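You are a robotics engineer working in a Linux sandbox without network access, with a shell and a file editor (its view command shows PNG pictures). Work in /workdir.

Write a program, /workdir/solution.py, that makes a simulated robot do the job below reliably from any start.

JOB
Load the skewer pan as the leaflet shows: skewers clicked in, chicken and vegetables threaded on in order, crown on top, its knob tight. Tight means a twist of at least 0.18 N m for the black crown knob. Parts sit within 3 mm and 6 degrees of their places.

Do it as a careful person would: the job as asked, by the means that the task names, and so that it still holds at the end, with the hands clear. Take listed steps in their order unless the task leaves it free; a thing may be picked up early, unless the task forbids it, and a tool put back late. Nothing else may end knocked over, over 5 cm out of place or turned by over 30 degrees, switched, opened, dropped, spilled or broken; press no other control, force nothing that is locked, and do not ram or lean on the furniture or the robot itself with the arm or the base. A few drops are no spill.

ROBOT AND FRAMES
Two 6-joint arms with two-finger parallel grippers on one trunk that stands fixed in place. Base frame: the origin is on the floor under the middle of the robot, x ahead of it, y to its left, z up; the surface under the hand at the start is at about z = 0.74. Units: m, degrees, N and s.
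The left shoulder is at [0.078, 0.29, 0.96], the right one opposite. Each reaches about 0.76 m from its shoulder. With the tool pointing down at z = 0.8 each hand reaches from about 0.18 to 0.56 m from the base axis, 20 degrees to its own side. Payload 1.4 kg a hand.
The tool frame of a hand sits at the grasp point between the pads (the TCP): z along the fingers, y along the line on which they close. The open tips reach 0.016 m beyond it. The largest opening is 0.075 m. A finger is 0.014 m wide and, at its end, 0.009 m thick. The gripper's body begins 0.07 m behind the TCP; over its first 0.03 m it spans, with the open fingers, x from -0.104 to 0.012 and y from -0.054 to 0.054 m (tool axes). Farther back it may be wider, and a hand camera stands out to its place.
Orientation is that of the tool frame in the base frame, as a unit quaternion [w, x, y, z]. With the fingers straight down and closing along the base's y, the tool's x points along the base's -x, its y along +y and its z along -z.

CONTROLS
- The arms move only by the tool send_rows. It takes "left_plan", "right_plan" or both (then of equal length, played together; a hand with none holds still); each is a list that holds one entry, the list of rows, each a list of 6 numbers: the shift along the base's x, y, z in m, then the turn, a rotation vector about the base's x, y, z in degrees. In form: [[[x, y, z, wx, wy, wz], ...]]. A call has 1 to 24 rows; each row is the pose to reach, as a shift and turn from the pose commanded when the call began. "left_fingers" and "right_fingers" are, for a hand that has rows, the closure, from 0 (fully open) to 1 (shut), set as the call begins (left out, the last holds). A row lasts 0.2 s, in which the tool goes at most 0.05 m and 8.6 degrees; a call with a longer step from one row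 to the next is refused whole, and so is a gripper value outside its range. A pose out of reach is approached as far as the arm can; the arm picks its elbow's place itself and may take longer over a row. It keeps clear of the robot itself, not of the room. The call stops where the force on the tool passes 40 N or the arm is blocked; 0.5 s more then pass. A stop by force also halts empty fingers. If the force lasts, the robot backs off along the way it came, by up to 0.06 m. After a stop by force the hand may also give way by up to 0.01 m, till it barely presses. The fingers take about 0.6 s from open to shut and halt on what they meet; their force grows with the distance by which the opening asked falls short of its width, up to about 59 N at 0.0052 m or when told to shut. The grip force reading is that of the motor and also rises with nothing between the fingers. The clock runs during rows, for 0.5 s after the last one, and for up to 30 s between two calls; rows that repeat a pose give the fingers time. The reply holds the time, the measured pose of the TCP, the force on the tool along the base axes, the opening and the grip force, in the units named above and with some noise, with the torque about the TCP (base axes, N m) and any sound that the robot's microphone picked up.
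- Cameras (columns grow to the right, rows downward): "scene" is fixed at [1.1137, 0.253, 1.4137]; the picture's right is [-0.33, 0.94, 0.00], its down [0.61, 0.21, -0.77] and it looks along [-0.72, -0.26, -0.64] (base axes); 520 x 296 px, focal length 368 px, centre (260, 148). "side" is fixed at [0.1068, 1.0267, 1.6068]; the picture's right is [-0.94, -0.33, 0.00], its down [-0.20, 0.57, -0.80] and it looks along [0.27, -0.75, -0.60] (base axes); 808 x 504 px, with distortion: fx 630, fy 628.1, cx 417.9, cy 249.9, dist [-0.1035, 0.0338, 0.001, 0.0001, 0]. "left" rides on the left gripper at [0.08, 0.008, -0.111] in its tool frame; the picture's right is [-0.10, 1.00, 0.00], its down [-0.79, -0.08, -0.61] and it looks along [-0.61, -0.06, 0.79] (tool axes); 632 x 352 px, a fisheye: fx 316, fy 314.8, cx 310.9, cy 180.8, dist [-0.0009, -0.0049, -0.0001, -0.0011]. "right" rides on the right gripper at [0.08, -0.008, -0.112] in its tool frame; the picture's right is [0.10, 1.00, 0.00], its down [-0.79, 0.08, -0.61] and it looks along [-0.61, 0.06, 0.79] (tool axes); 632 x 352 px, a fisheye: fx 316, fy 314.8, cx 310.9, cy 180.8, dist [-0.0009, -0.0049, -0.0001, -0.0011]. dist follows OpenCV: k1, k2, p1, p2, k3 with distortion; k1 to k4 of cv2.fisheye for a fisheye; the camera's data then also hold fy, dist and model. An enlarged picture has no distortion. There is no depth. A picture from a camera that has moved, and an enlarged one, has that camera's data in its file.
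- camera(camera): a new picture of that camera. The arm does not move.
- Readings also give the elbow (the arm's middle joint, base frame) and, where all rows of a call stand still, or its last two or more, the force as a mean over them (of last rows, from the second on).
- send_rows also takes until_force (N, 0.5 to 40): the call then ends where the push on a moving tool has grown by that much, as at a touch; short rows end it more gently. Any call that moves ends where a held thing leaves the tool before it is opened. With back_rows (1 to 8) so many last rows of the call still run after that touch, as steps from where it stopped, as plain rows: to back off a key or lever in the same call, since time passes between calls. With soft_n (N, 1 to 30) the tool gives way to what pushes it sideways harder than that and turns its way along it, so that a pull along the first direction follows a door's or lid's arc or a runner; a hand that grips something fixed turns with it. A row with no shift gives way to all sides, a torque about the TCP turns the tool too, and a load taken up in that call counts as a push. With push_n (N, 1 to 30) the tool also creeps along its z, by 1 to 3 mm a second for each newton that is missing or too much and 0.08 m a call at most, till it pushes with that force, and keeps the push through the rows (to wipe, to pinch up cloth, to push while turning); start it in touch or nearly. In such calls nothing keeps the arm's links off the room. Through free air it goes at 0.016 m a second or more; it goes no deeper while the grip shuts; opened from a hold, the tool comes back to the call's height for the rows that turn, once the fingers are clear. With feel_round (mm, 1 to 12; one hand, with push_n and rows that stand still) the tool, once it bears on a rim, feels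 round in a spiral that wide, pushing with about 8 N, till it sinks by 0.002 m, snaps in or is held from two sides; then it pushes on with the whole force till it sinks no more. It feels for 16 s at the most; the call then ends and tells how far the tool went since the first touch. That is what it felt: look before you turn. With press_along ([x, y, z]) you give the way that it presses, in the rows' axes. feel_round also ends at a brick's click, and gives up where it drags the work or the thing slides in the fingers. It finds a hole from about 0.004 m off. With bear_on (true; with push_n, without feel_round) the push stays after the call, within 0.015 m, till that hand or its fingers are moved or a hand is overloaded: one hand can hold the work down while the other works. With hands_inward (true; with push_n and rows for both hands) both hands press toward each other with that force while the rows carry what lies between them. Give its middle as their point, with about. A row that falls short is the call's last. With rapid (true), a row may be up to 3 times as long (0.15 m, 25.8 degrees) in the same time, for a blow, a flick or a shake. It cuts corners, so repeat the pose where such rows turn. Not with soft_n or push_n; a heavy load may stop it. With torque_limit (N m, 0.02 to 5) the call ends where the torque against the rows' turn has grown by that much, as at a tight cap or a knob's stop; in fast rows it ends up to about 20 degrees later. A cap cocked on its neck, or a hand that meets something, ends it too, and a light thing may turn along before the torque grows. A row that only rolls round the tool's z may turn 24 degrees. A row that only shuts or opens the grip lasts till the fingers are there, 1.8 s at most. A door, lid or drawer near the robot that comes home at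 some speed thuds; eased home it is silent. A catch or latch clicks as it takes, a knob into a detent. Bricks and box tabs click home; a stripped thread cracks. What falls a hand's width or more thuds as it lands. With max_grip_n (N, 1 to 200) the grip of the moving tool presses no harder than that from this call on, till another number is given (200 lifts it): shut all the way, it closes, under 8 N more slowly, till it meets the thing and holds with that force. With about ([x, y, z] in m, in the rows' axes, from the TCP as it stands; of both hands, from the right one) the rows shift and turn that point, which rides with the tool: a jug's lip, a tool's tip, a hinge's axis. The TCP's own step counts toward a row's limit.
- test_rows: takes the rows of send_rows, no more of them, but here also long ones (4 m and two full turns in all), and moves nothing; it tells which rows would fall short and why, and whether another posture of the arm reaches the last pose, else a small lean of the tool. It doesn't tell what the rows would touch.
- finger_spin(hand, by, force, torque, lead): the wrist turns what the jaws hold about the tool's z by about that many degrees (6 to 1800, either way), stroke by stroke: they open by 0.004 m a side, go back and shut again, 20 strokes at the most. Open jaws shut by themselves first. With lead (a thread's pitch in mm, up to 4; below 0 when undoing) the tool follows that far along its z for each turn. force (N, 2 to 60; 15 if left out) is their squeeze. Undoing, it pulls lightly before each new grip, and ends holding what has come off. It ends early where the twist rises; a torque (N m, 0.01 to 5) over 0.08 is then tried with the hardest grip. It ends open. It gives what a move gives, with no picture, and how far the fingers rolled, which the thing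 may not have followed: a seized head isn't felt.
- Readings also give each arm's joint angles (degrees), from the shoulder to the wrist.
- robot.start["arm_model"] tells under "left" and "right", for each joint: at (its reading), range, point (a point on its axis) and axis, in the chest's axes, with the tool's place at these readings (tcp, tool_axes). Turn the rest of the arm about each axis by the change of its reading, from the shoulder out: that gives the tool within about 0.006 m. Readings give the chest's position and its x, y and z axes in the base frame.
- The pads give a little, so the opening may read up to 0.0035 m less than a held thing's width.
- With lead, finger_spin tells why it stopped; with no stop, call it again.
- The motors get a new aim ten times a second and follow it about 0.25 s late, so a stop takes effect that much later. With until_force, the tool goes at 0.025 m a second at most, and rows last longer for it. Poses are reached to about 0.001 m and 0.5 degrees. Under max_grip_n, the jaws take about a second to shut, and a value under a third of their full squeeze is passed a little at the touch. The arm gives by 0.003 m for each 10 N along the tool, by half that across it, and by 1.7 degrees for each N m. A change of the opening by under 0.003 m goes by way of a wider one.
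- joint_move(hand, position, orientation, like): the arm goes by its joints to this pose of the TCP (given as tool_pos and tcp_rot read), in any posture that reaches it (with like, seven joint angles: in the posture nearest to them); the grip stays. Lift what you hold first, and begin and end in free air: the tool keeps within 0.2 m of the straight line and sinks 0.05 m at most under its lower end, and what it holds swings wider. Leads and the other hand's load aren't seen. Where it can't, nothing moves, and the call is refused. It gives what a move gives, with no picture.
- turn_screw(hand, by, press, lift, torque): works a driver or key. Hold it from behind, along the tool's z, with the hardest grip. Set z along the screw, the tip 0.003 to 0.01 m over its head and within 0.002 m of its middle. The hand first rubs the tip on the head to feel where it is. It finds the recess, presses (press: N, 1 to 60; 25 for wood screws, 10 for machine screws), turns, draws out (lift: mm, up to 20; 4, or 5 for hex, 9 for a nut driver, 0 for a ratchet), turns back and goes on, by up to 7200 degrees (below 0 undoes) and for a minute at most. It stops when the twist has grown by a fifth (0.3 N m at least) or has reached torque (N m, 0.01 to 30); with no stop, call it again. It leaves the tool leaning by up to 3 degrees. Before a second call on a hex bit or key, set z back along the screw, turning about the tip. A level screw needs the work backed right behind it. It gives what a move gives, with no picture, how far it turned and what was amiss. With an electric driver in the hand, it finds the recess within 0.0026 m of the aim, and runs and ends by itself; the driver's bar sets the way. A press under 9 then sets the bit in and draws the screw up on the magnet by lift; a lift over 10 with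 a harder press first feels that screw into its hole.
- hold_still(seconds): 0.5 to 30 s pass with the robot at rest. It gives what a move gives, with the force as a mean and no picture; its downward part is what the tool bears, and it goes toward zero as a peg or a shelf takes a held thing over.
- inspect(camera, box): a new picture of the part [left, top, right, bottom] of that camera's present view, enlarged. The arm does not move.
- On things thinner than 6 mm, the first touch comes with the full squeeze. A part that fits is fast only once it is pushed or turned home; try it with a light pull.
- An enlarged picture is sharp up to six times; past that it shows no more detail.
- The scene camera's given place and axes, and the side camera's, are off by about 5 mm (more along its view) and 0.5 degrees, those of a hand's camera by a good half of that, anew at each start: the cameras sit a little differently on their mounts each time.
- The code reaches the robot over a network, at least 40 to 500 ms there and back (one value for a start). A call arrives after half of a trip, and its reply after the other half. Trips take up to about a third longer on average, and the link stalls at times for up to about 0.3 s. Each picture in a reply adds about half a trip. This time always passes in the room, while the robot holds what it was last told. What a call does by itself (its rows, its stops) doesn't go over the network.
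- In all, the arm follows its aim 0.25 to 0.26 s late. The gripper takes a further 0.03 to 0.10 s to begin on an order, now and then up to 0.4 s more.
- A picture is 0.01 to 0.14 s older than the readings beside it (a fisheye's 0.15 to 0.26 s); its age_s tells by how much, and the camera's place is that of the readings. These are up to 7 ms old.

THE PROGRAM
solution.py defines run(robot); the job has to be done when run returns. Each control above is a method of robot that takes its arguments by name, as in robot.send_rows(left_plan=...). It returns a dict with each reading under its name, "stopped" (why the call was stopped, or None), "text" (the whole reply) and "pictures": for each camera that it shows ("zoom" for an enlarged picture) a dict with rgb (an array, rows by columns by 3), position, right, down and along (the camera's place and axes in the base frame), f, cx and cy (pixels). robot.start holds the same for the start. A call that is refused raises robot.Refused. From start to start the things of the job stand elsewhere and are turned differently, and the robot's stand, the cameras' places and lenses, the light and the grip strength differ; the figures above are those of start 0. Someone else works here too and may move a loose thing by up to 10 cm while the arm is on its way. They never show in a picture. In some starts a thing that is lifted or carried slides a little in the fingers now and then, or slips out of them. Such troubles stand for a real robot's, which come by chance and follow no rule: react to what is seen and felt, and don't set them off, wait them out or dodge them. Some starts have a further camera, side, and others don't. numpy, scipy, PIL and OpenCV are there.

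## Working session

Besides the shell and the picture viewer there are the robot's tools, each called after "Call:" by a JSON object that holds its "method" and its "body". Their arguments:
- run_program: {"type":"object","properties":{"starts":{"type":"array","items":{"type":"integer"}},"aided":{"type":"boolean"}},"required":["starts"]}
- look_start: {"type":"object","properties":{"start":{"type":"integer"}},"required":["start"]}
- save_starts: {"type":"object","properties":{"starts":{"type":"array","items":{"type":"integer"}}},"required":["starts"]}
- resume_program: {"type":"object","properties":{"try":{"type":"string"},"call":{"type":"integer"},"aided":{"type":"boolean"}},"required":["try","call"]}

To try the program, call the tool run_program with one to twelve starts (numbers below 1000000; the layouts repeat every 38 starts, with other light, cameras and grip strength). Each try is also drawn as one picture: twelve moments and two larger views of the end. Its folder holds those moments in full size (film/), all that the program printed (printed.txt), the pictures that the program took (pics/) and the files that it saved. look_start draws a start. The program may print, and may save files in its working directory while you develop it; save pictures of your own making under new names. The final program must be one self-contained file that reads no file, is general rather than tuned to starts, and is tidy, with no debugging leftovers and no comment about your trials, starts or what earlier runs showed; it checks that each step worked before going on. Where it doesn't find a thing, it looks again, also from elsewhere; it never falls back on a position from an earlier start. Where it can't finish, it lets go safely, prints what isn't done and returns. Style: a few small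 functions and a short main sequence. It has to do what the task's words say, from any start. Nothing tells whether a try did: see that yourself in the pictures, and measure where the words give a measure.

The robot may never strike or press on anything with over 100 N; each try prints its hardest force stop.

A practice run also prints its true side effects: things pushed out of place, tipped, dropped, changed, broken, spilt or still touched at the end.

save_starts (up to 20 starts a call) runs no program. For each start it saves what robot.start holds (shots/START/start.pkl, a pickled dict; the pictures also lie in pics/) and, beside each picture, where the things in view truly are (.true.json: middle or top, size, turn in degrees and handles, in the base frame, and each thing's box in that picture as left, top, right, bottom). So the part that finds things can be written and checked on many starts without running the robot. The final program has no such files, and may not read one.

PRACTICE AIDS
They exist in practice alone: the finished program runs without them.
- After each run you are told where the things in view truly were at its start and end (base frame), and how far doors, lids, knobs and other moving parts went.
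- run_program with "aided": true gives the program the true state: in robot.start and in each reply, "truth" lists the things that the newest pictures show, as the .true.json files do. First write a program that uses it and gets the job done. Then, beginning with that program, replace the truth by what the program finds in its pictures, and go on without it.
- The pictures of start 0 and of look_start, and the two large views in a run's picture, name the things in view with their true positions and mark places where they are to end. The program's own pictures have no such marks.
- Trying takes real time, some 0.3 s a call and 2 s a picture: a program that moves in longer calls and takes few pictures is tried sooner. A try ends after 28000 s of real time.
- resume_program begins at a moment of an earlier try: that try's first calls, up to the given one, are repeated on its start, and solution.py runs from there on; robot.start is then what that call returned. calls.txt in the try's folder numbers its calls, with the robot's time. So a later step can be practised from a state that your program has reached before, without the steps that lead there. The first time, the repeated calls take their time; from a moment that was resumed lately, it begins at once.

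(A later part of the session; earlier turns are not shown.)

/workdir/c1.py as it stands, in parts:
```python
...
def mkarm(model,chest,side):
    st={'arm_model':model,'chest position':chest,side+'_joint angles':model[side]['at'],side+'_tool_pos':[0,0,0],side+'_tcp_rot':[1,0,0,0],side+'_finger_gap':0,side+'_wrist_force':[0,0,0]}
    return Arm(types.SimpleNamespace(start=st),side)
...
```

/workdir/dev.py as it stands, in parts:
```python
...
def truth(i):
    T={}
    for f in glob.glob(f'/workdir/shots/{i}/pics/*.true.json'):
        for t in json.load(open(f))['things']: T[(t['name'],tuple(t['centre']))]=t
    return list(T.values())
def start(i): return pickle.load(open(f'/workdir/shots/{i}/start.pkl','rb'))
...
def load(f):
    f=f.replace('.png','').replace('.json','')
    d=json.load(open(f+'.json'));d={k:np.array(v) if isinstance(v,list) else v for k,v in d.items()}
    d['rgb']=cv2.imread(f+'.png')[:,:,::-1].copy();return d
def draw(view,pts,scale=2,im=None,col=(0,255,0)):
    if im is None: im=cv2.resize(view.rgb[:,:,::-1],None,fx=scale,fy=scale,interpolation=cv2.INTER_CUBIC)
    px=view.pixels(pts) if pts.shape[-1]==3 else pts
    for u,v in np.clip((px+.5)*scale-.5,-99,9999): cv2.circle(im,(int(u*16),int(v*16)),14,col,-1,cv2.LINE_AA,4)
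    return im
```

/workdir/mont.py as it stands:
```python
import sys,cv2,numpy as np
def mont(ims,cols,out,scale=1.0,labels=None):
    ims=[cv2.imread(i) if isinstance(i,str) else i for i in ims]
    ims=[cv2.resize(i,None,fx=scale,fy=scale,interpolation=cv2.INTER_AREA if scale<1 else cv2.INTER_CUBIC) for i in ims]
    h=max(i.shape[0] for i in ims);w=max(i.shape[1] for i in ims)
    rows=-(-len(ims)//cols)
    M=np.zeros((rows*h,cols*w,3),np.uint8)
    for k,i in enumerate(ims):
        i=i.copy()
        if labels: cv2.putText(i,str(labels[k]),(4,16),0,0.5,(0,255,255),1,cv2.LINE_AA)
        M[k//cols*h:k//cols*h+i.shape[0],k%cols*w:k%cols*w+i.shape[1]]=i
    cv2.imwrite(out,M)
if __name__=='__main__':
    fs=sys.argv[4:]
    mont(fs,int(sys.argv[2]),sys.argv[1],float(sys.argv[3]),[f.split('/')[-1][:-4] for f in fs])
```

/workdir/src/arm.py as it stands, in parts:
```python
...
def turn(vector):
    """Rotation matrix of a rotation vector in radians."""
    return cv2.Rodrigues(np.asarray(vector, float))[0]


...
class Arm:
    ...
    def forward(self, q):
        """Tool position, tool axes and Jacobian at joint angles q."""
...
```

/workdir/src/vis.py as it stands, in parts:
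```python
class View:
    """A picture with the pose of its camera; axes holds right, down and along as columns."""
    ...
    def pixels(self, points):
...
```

```bash
cd /workdir && cat > k3.py <<'EOF'
from c1 import *
import matplotlib
EOF
python k3.py 2>&1 | tail -1; cat > k3.py <<'EOF'
from c1 import *
for r in ('011_start1','012_start30'):
    c,yaw,log,moves,model,chest=pickle.load(open(f'runs/{r}/cal.pkl','rb'))
    A=mkarm(model,chest,'right')
    print(r)
    for side,q0,a0,l0,path,a1,q1 in moves[:30]:
        if side!='right': continue
        p=np.vstack([q0,*path]);last=p[-1]-p[-2]
        print('q',q1.round(0).astype(int),'last',np.round(last,1),'lag',np.round(a1-q1,1),'miss',np.round(q1-p[-1],1))
EOF
python k3.py | sed 's/\.\([0-9]\)0/.\1/g; s/  */ /g'
```

```text
ModuleNotFoundError: No module named 'matplotlib'
011_start1
q [ 17 14 99 48 85 -12] last [-4.5 0.3 0.7 -3.4 -2.5 -8.3] lag [-0.0 1.3 0.6 -1.1 -1.0 -0.8] miss [-0.5 -0.5 0.5 0.0 -0.2 -0.1]
q [25 28 72 70 97 35] last [ 0.8 2.5 -4.6 4.1 0.9 6.7] lag [ 0.4 1.6 -1.5 1.3 1.4 0.9] miss [ 0.7 -0.3 0.2 -0.3 0.1 0.3]
q [ 40 31 72 70 106 65] last [ 4.7 2.0 -1.6 1.1 2.8 10.0] lag [-0.2 1.1 -1.2 1.3 1.2 1.0] miss [ 0.5 0.5 -0.3 0.0 0.2 -0.1]
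q [ 21 3 107 44 91 3] last [-3.1 -2.6 2.7 -1.6 -3.3 -8.1] lag [-0.4 -1.7 1.1 -1.2 -1.3 -1.1] miss [-0.9 0.0 -0.4 0.4 0.1 0.2]
q [ 11 27 78 64 68 -64] last [-0.7 3.6 -5.0 4.3 -1.3 -7.5] lag [-0.5 1.6 -1.5 1.1 -1.0 -0.7] miss [ 0.1 -0.5 0.7 -0.1 -0.3 -0.4]
q [ 19 -1 112 40 78 -21] last [ 1.8 -4.3 4.3 -2.5 2.7 7.2] lag [ 0.4 -1.3 0.7 -1.1 1.3 0.8] miss [ 0.2 0.1 -0.3 -0.0 0.0 0.3]
q [18 18 83 66 91 3] last [-0.4 3.7 -5.6 4.9 1.6 4.0] lag [-0.6 1.3 -1.2 1.3 1.5 1.0] miss [-0.1 0.2 0.0 -0.2 -0.1 -0.2]
q [ 24 9 100 49 94 10] last [ 3.1 -4.4 8.1 -8.6 2.0 3.2] lag [ 0.3 -1.7 1.1 -1.6 1.2 0.8] miss [ 0.3 0.2 -0.5 0.8 0.3 0.2]
q [ 32 -4 118 36 79 -18] last [ 1.1 -1.4 1.9 -1.3 -2.3 -4.0] lag [ 0.4 -1.5 1.3 -1.6 -1.2 -0.8] miss [-0.2 -0.2 -0.1 -0.1 0.0 -0.3]
q [ 32 -3 118 37 80 -17] last [ 0.6 0.6 -0.6 1.0 1.0 1.0] lag [ 0.4 1.0 -1.1 1.1 1.3 0.9] miss [ 0.0 0.3 0.5 -0.5 -0.1 0.2]
q [ 32 -4 118 36 79 -18] last [-0.4 -0.4 0.4 -0.7 -0.7 -0.7] lag [-0.7 -1.4 1.3 -1.5 -1.1 -0.8] miss [ 0.0 -0.1 -0.0 -0.1 -0.1 0.0]
q [ 32 -4 118 35 79 -18] last [-0.4 -0.4 0.4 -0.7 -0.7 -0.7] lag [-0.7 -1.6 1.4 -1.8 -1.4 -1.1] miss [ 0.0 0.2 -0.1 0.3 0.3 0.3]
q [ 31 -4 118 35 78 -19] last [-0.4 -0.4 0.4 -0.7 -0.7 -0.7] lag [-0.6 -1.8 1.6 -2.0 -1.2 -1.0] miss [-0.1 0.1 -0.2 0.2 -0.2 -0.1]
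q [ 32 -4 118 36 78 -18] last [ 0.4 0.4 -0.4 0.7 0.7 0.7] lag [ 0.5 1.2 -1.3 1.2 1.4 0.8] miss [-0.0 -0.2 0.2 -0.1 -0.1 0.1]
q [ 32 -4 118 36 79 -18] last [ 0.4 0.4 -0.4 0.7 0.7 0.7] lag [ 0.6 1.1 -1.3 1.3 1.5 0.9] miss [-0.1 0.1 -0.1 -0.1 -0.1 -0.1]
q [ 28 35 63 80 87 -61] last [-0.1 5.2 -7.9 5.7 2.2 -4.7] lag [-0.5 1.6 -1.2 1.2 1.3 -0.8] miss [-0.1 -0.5 -0.0 0.1 0.2 -0.3]
q [ 1 28 80 60 60 -64] last [-4.3 0.1 1.1 -2.4 -4.8 0.0] lag [-0.1 0.7 0.6 -1.2 -1.2 -0.5] miss [-0.4 0.9 1.1 -0.9 -0.2 -0.3]
q [31 34 63 71 89 -6] last [ 4.2 4.3 -7.5 5.8 3.7 9.0] lag [ 0.2 1.9 -1.7 1.6 1.3 1.2] miss [ 0.9 -1.1 -0.6 0.6 0.2 0.2]
q [28 23 85 57 88 -8] last [-0.7 -5.2 9.9 -6.3 -0.6 -0.9] lag [-0.3 -1.8 0.7 -1.2 -1.2 -0.7] miss [-0.8 0.7 0.5 -0.5 -0.2 0.0]
q [33 25 73 70 89 -7] last [ 2.1 1.5 -6.5 6.9 0.5 0.5] lag [ 0.3 1.9 -2.1 2.0 1.3 1.2] miss [ 0.6 -0.8 -0.1 0.1 0.2 0.0]
q [ 23 34 69 73 80 -62] last [-1.1 1.3 -0.9 0.8 -0.7 -7.0] lag [-0.2 1.3 -1.0 0.9 -0.9 -1.0] miss [-0.6 0.6 -1.1 1.1 -0.5 0.2]
q [ 54 21 90 67 124 86] last [ 1.7 1.7 -2.3 4.4 1.2 9.4] lag [ 0.5 1.3 -1.2 1.3 1.3 1.3] miss [ 0.5 0.0 0.2 -0.4 0.5 -0.3]
q [ 39 21 76 76 105 62] last [-4.8 1.8 -6.9 4.7 -6.3 -7.5] lag [-0.3 1.4 -1.6 1.6 -1.1 -1.0] miss [-0.4 -0.1 0.4 -0.3 -0.3 0.3]
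q [ 28 31 74 57 83 -20] last [-0.9 1.6 -1.4 0.3 -2.1 -6.7] lag [-0.6 1.5 -1.4 1.0 -1.1 -1.0] miss [ 0.3 -0.1 -0.2 0.5 -0.0 0.0]
q [ 28 31 74 58 85 -19] last [ 0.6 0.6 -0.6 1.0 1.0 1.0] lag [ 0.5 1.9 -1.8 1.6 1.2 0.7] miss [ 0.1 -0.4 0.4 -0.6 0.4 0.2]
q [ 28 31 75 56 84 -20] last [-0.4 -0.4 0.4 -0.7 -0.7 -0.7] lag [-0.6 -1.7 1.1 -1.5 -1.3 -1.1] miss [ 0.0 0.3 0.4 -0.8 0.2 0.1]
q [ 28 31 75 56 83 -20] last [-0.4 -0.4 0.4 -0.7 -0.7 -0.7] lag [-0.7 -2.1 1.0 -1.5 -1.2 -0.9] miss [ 0.0 0.4 0.1 0.0 -0.1 -0.2]
q [ 27 31 76 55 83 -21] last [-0.4 -0.4 0.4 -0.7 -0.7 -0.7] lag [-0.7 -2.2 1.2 -1.7 -1.3 -1.1] miss [ 0.0 0.1 -0.1 0.2 0.1 0.2]
q [ 28 32 74 56 84 -20] last [ 0.4 0.4 -0.4 0.7 0.7 0.7] lag [ 0.4 1.4 -0.8 0.9 1.0 0.8] miss [ 0.1 0.6 -1.0 0.7 0.2 -0.1]
q [ 28 32 74 57 84 -20] last [ 0.4 0.4 -0.4 0.7 0.7 0.7] lag [ 0.5 1.3 -0.8 0.8 1.4 0.9] miss [-0.1 0.1 0.0 0.1 -0.4 -0.1]
012_start30
q [ 41 18 88 66 109 67] last [ 1.8 1.6 -0.5 -1.1 3.7 6.4] lag [ 0.3 1.2 -1.2 -1.0 1.2 1.0] miss [ 0.2 -0.4 0.4 -0.1 -0.0 0.0]
q [ 12 0 114 46 84 -15] last [-3.8 -0.4 0.8 0.2 -3.4 -9.3] lag [-0.1 -1.3 0.7 1.2 -0.8 -0.9] miss [-0.7 -0.2 -0.0 -0.0 -0.3 -0.1]
q [ 34 20 84 74 100 76] last [ 1.4 2.3 -3.6 3.5 -0.1 7.9] lag [ 0.4 0.9 -0.9 1.0 -0.6 1.0] miss [ 0.7 0.5 -0.3 0.3 -0.2 -0.0]
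q [21 12 94 64 97 34] last [-2.6 -1.1 1.5 -1.5 -1.2 -8.3] lag [-0.2 -1.3 0.4 -0.8 -1.2 -0.8] miss [-0.5 -0.6 0.6 -0.5 0.6 -0.1]
q [24 20 74 80 90 0] last [ 0.6 1.7 -3.7 3.0 -1.0 -5.6] lag [ 0.5 1.4 -1.5 1.3 -0.9 -0.6] miss [ 0.4 0.1 0.0 0.1 -0.3 -0.1]
q [ 39 16 94 64 106 67] last [ 2.0 0.4 1.0 -0.3 1.8 7.9] lag [ 0.4 1.2 0.6 -1.0 1.1 1.1] miss [ 0.1 0.2 -0.2 0.2 0.4 0.2]
q [ 17 -13 121 45 90 1] last [-3.8 -2.6 2.0 -0.9 -3.7 -8.8] lag [-0.2 -0.9 0.8 -1.4 -1.0 -0.7] miss [-0.6 -0.7 -0.2 0.4 -0.4 -0.1]
q [29 35 66 74 92 20] last [ 1.3 10.7 -15.4 8.9 -0.7 2.9] lag [ 0.2 1.5 -1.4 0.9 -1.3 0.8] miss [ 0.8 0.4 0.2 -0.2 0.3 0.4]
q [ 5 14 97 60 68 -67] last [-2.9 -0.2 0.4 1.5 -2.5 -9.0] lag [-0.5 -1.8 1.1 1.3 -1.4 -1.4] miss [-0.4 0.5 -0.5 -0.3 0.2 0.3]
q [ 6 15 96 61 69 -66] last [ 0.6 0.6 -0.6 1.0 1.0 1.0] lag [ 0.4 1.0 -0.9 1.2 1.4 1.0] miss [ 0.2 0.0 0.1 0.1 -0.4 -0.5]
q [ 5 15 96 61 68 -67] last [-0.4 -0.4 0.4 -0.7 -0.7 -0.7] lag [-0.5 -2.0 1.5 -1.4 -1.3 -0.9] miss [ 0.0 0.2 -0.4 0.5 -0.1 -0.5]
q [ 5 14 97 60 67 -68] last [-0.4 -0.4 0.4 -0.7 -0.7 -0.7] lag [-0.4 -1.7 1.0 -1.1 -1.1 -0.8] miss [-0.1 -0.3 0.5 -0.3 -0.2 -0.1]
q [ 4 14 97 59 67 -69] last [-0.4 -0.4 0.4 -0.7 -0.7 -0.7] lag [-0.6 -1.9 1.1 -1.1 -1.3 -0.8] miss [ 0.1 0.1 -0.1 0.0 0.2 0.0]
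q [ 5 14 97 60 68 -68] last [ 0.4 0.4 -0.4 0.7 0.7 0.7] lag [ 0.4 1.3 -1.5 1.3 1.3 1.0] miss [-0.0 -0.3 0.5 -0.1 0.1 0.0]
q [ 5 14 97 60 68 -67] last [ 0.4 0.4 -0.4 0.7 0.7 0.7] lag [ 0.3 1.1 -1.2 1.2 1.1 0.8] miss [ 0.1 0.2 -0.3 0.1 0.2 0.2]
q [ 12 19 74 75 84 -24] last [ 1.0 1.7 -5.0 3.8 2.7 6.8] lag [ 0.2 1.0 -0.8 1.0 1.4 0.8] miss [ 0.1 0.2 -0.4 0.1 -0.3 -0.0]
q [ 13 -16 126 43 77 -24] last [ 0.2 -8.2 10.8 -6.6 -1.9 0.4] lag [ 0.2 -1.2 1.1 -1.4 -1.4 0.8] miss [ 0.1 -0.8 0.5 0.1 0.3 0.0]
q [ 13 35 62 80 74 -79] last [ 0.3 6.5 -10.2 6.4 0.9 -5.9] lag [ 0.4 1.1 -0.7 0.9 1.3 -1.1] miss [-0.2 0.7 -0.5 0.0 -0.3 0.2]
q [ 13 3 102 63 90 1] last [-0.1 -2.0 1.9 0.3 1.5 5.9] lag [-0.4 -1.2 0.8 1.1 1.1 0.6] miss [-0.2 -0.7 0.8 -0.2 0.2 -0.1]
q [ 20 -5 115 48 93 8] last [ 3.7 -4.0 6.6 -7.5 1.9 3.8] lag [ 0.3 -1.5 1.2 -1.4 1.3 0.9] miss [ 0.2 0.3 -0.4 0.2 -0.2 -0.2]
q [ 15 38 60 74 88 -16] last [ -0.6 12.6 -19.0 10.3 -0.5 -5.7] lag [-0.3 1.7 -1.7 1.6 -1.1 -1.1] miss [-0.3 -0.3 0.6 -0.7 0.1 0.3]
q [ 31 -20 130 39 80 -18] last [ 4.1 -9.1 7.7 -2.8 -0.4 1.2] lag [ 0.3 -1.3 0.9 -0.8 -1.2 0.7] miss [ 0.3 0.0 -0.3 0.1 0.1 -0.2]
q [28 40 59 77 92 18] last [ -0.5 9.0 -13.9 8.4 0.6 4.4] lag [-0.5 1.1 -0.8 0.9 1.2 0.8] miss [-0.1 0.6 -0.5 0.6 -0.0 -0.2]
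q [ 25 18 88 72 87 -61] last [-0.5 -1.9 2.3 0.0 -0.2 -6.8] lag [-0.5 -1.7 0.9 -1.3 -1.0 -0.9] miss [-0.0 -0.3 0.5 -0.2 -0.1 0.1]
q [ 26 19 88 73 88 -60] last [ 0.6 0.6 -0.6 1.0 1.0 1.0] lag [ 0.5 1.2 -1.1 1.0 1.3 1.1] miss [-0.1 0.1 -0.3 0.0 0.1 -0.4]
q [ 25 19 88 72 88 -61] last [-0.4 -0.4 0.4 -0.7 -0.7 -0.7] lag [-0.6 -1.9 0.7 -1.1 -1.4 -0.9] miss [ 0.1 0.2 0.2 -0.2 0.4 0.0]
q [ 25 18 88 71 87 -61] last [-0.4 -0.4 0.4 -0.7 -0.7 -0.7] lag [-0.7 -1.7 0.9 -1.1 -1.3 -1.3] miss [ 0.1 -0.2 -0.1 0.0 -0.1 0.4]
q [ 24 18 89 71 86 -62] last [-0.4 -0.4 0.4 -0.7 -0.7 -0.7] lag [-0.6 -1.9 1.1 -1.4 -1.2 -1.1] miss [-0.1 0.2 -0.2 0.3 -0.1 -0.2]
q [ 25 19 88 71 87 -61] last [ 0.4 0.4 -0.4 0.7 0.7 0.7] lag [ 0.4 1.1 -1.1 1.1 1.1 0.7] miss [ 0.2 0.2 0.0 -0.1 0.2 0.4]
q [ 26 19 88 72 88 -61] last [ 0.4 0.4 -0.4 0.7 0.7 0.7] lag [ 0.4 1.5 -1.5 1.3 1.1 1.0] miss [-0.0 -0.4 0.4 -0.2 0.0 -0.3]
```

```bash
cd /workdir
ls runs/00[6-8]*/pics/*right.png; cat > f1.py <<'EOF'
from dev import *
v=View(start(2)['pictures']['right']);s=start(2)
R=Rotation.from_quat(np.roll(s['right_tcp_rot'],-1)).as_matrix();p=np.array(s['right_tool_pos'])
im=cv2.resize((255*(v.rgb[:,:,::-1]/255.)**.6).astype(np.uint8),None,fx=2.5,fy=2.5,interpolation=cv2.INTER_CUBIC)
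for sg in (-1,1):
  g=np.array([[x,sg*.0375,z] for x in np.arange(-.1,.021,.01) for z in np.arange(-.074,.017,.01)])
  draw(v,g@R.T+p,2.5,im,(0,255,0));draw(v,g[np.abs(g[:,0])<1e-6]@R.T+p,2.5,im,(0,0,255))
cv2.imwrite('pics/m.png',im)
EOF
python f1.py
```

```text
runs/006_start0/pics/000_right.png
runs/006_start0/pics/079_right.png
runs/007_start0/pics/000_right.png
runs/007_start0/pics/002_right.png
runs/008_start0/pics/000_right.png
```

View /workdir/pics/m.png

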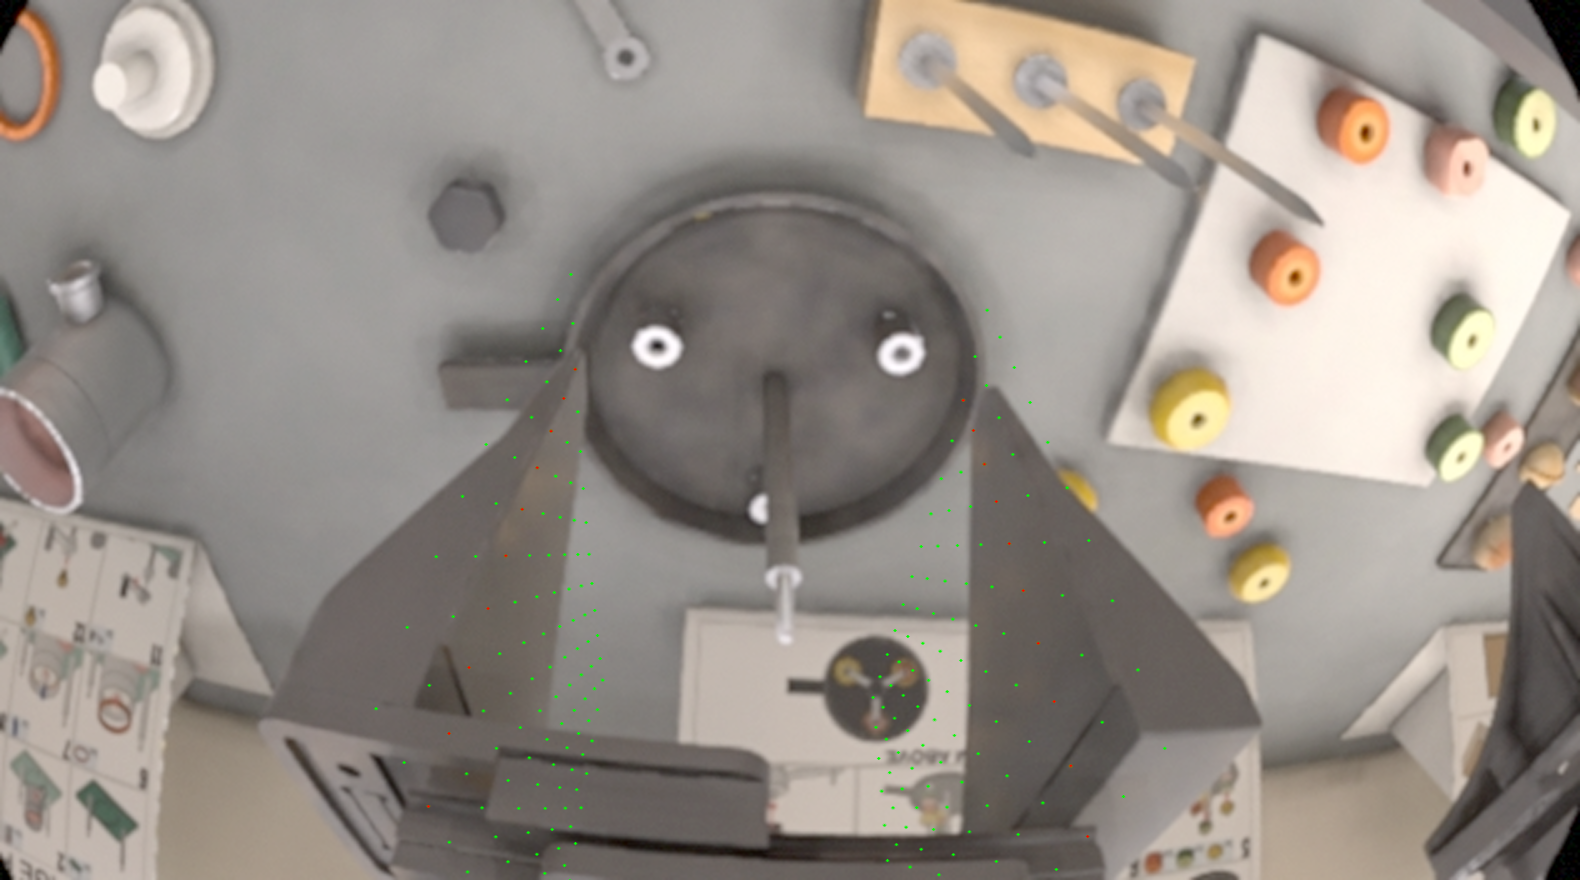

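```bash
cd /workdir && python mont.py pics/m.png 6 0.45 $(ls runs/009_start11/pics/*zoom.png); python - <<'EOF'
from dev import *
import collections
S=collections.defaultdict(list)
for i in range(38):
    for t in truth(i): S[t['name']].append(tuple(np.round(np.array(t['size'])*1000).astype(int).tolist()))
for k,v in S.items(): print(k,collections.Counter(v).most_common(9))
print(truth(0)[:3])
EOF
```

```text
skewer pan [((263, 196, 163), 38)]
squash round [((48, 50, 22), 114)]
chicken chunk [((38, 40, 22), 114)]
courgette round [((42, 44, 22), 114)]
carrot round [((32, 34, 22), 114)]
three-armed crown [((126, 111, 18), 38)]
steel skewer [((21, 21, 147), 76)]
[{'name': 'skewer pan', 'centre': [0.551, -0.165, 0.821], 'size': [0.263, 0.196, 0.163], 'yaw': -97.0, 'tilt': 0, 'foot_top_z': [0.74, 0.903], 'box': [86, 178, 196, 313]}, {'name': 'squash round', 'centre': [0.5, 0.166, 0.761], 'size': [0.048, 0.05, 0.022], 'yaw': -84.0, 'tilt': 0, 'foot_top_z': [0.75, 0.772], 'box': [328, 184, 364, 216]}, {'name': 'chicken chunk', 'centre': [0.444, 0.419, 0.751], 'size': [0.038, 0.04, 0.022], 'yaw': -33.0, 'tilt': 0, 'foot_top_z': [0.74, 0.762], 'box': [509, 139, 538, 169]}]
```

View /workdir/pics/m.png

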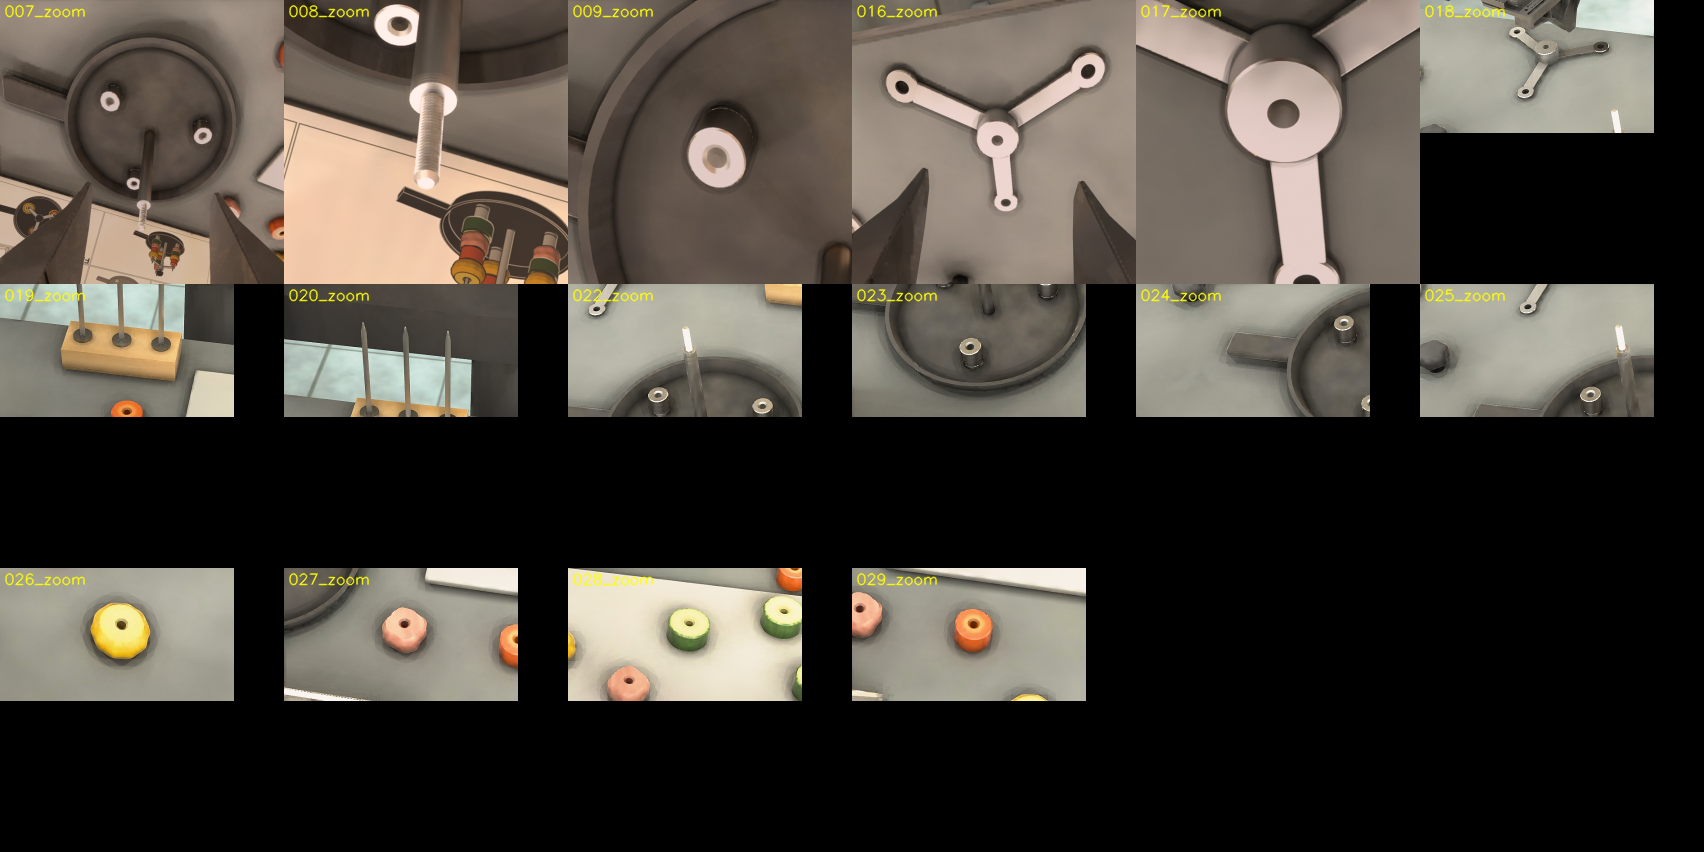

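```bash
cd /workdir && cat > c4.py <<'EOF'
from c1 import *
def mkview(t):
    v=View.__new__(View);v.pos,v.axes,v.f,v.centre,v.fisheye=t;return v
def analyse(run,side,skip=0):
    out,model,chest,moves=pickle.load(open(f'runs/{run}/fit.pkl','rb'))
    A=mkarm(model,chest,side);D=[o for o in out[skip:] if o[0]==side and len(o[-1])>=85]
    def playstate(gap):
        S={};b=np.zeros(6)
        for s,q0,a0,l0,path,a1,q1 in moves:
            if s!=side: continue
            p=np.array([q0,*path]);p=p+np.linspace(0,1,len(p))[:,None]*(q1-p[-1])
            for d in np.diff(p,axis=0): b=np.clip(b+d/gap,-1,1)
            S[tuple(q1)]=b
        return np.array([S[tuple(o[1])] for o in D])
    def one(o,X):
        _,q,p,R,aim,t,x,P,n,e,w=o;v=mkview(t)
        p0,R0,_=A.forward(q);p1,R1,_=A.forward(q+X[:6])
        v.pos=p1+R1@(v.pos-p0)@R0@np.eye(3)*0+R1@R0.T@(v.pos-p0)+R1@X[6:9]/1000+X[12:15]/1000;v.axes=R1@turn(np.radians(X[9:12]))@R0.T@v.axes
        return np.sqrt(w)*np.sum((v.pixels(P)-e)*n,1)
    X0=np.zeros(15)
    for it in range(2):
        Js=[];rs=[]
        for o in D:
            r=one(o,X0);J=np.array([(one(o,X0+np.eye(15)[k]*.01)-r)/.01 for k in range(15)]).T;Js.append(J);rs.append(r-J@X0)
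        pri=np.r_[[.5]*6,[1]*3,[5]*3,.1,.1,.1]
        X0=np.linalg.lstsq(np.vstack([*Js,np.diag(pri)]),np.r_[-np.concatenate(rs),np.zeros(15)],rcond=None)[0]
    lag=np.array([o[4]-o[1] for o in D]);lag-=(lag.max(0)+lag.min(0))/2
    for name,B in [('none',0*lag),('lin',lag),('sign',np.sign(lag))]+[('play%.1f'%g,playstate(g)) for g in (.1,.2,.3,.5,1)]:
        J=np.vstack([np.c_[j,j[:,:6]*b] for j,b in zip(Js,B)]);r=np.concatenate(rs)
        X=np.linalg.lstsq(np.vstack([J,np.diag(np.r_[pri,[3]*6])]),np.r_[-r,np.zeros(21)],rcond=None)[0]
        print(run,side,name,np.sqrt(np.mean((J@X+r)**2)).round(3),X[15:])
for run,skip in (('011_start1',4),('012_start30',0)):
    for side in ('right','left'): analyse(run,side,skip)
EOF
python c4.py
```

```text
011_start1 right none 1.212 [0.00 0.00 0.00 0.00 0.00 0.00]
011_start1 right lin 0.869 [-0.36 -0.13 -0.13 -0.10 -0.12 -0.12]
011_start1 right sign 0.873 [-0.19 -0.20 -0.14 -0.11 -0.17 -0.13]
011_start1 right play0.1 0.914 [-0.19 -0.05 -0.00 -0.08 -0.16 -0.12]
011_start1 right play0.2 0.924 [-0.19  0.00  0.04 -0.07 -0.15 -0.16]
011_start1 right play0.3 0.936 [-0.18  0.03  0.06 -0.07 -0.12 -0.16]
011_start1 right play0.5 0.984 [-0.17  0.05  0.10 -0.03 -0.08 -0.20]
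011_start1 right play1.0 1.066 [-0.11  0.12  0.12 -0.09 -0.07 -0.21]
011_start1 left none 0.848 [0.00 0.00 0.00 0.00 0.00 0.00]
011_start1 left lin 0.61 [-0.22 -0.07 -0.07 -0.09 -0.03 -0.09]
011_start1 left sign 0.614 [-0.12  0.03  0.06 -0.11 -0.08 -0.01]
011_start1 left play0.1 0.614 [-0.12 -0.02  0.01 -0.11 -0.08 -0.01]
011_start1 left play0.2 0.604 [-0.13  0.00  0.04 -0.10 -0.07 -0.06]
011_start1 left play0.3 0.609 [-0.13 -0.01  0.01 -0.12 -0.04 -0.10]
011_start1 left play0.5 0.651 [-0.12 -0.05 -0.05 -0.14 -0.01 -0.21]
011_start1 left play1.0 0.732 [-0.12 -0.18 -0.16 -0.14 -0.02 -0.21]
012_start30 right none 1.297 [0.00 0.00 0.00 0.00 0.00 0.00]
012_start30 right lin 0.797 [-0.48 -0.06 -0.04 -0.13 -0.18 -0.28]
012_start30 right sign 0.822 [-0.15 -0.05 -0.00 -0.16 -0.20 -0.22]
012_start30 right play0.1 0.795 [-0.18 -0.03  0.02 -0.16 -0.22 -0.28]
012_start30 right play0.2 0.816 [-0.19 -0.06 -0.03 -0.19 -0.22 -0.30]
012_start30 right play0.3 0.862 [-0.18 -0.05 -0.04 -0.21 -0.21 -0.27]
012_start30 right play0.5 0.947 [-0.16 -0.02 -0.02 -0.20 -0.19 -0.23]
012_start30 right play1.0 1.02 [-0.16  0.08  0.11 -0.10 -0.21 -0.21]
012_start30 left none 1.281 [0.00 0.00 0.00 0.00 0.00 0.00]
012_start30 left lin 0.612 [-0.53 -0.00  0.02 -0.01 -0.19 -0.21]
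012_start30 left sign 0.59 [-0.22  0.04  0.02 -0.04 -0.17 -0.40]
012_start30 left play0.1 0.714 [-0.19  0.18  0.17 -0.02 -0.20 -0.35]
012_start30 left play0.2 0.684 [-0.20  0.18  0.17 -0.00 -0.19 -0.32]
012_start30 left play0.3 0.742 [-0.19  0.21  0.19 -0.02 -0.15 -0.22]
012_start30 left play0.5 0.82 [-0.15  0.29  0.21 -0.07 -0.12 -0.25]
012_start30 left play1.0 0.853 [-0.16  0.53  0.45  0.00 -0.12 -0.17]
```

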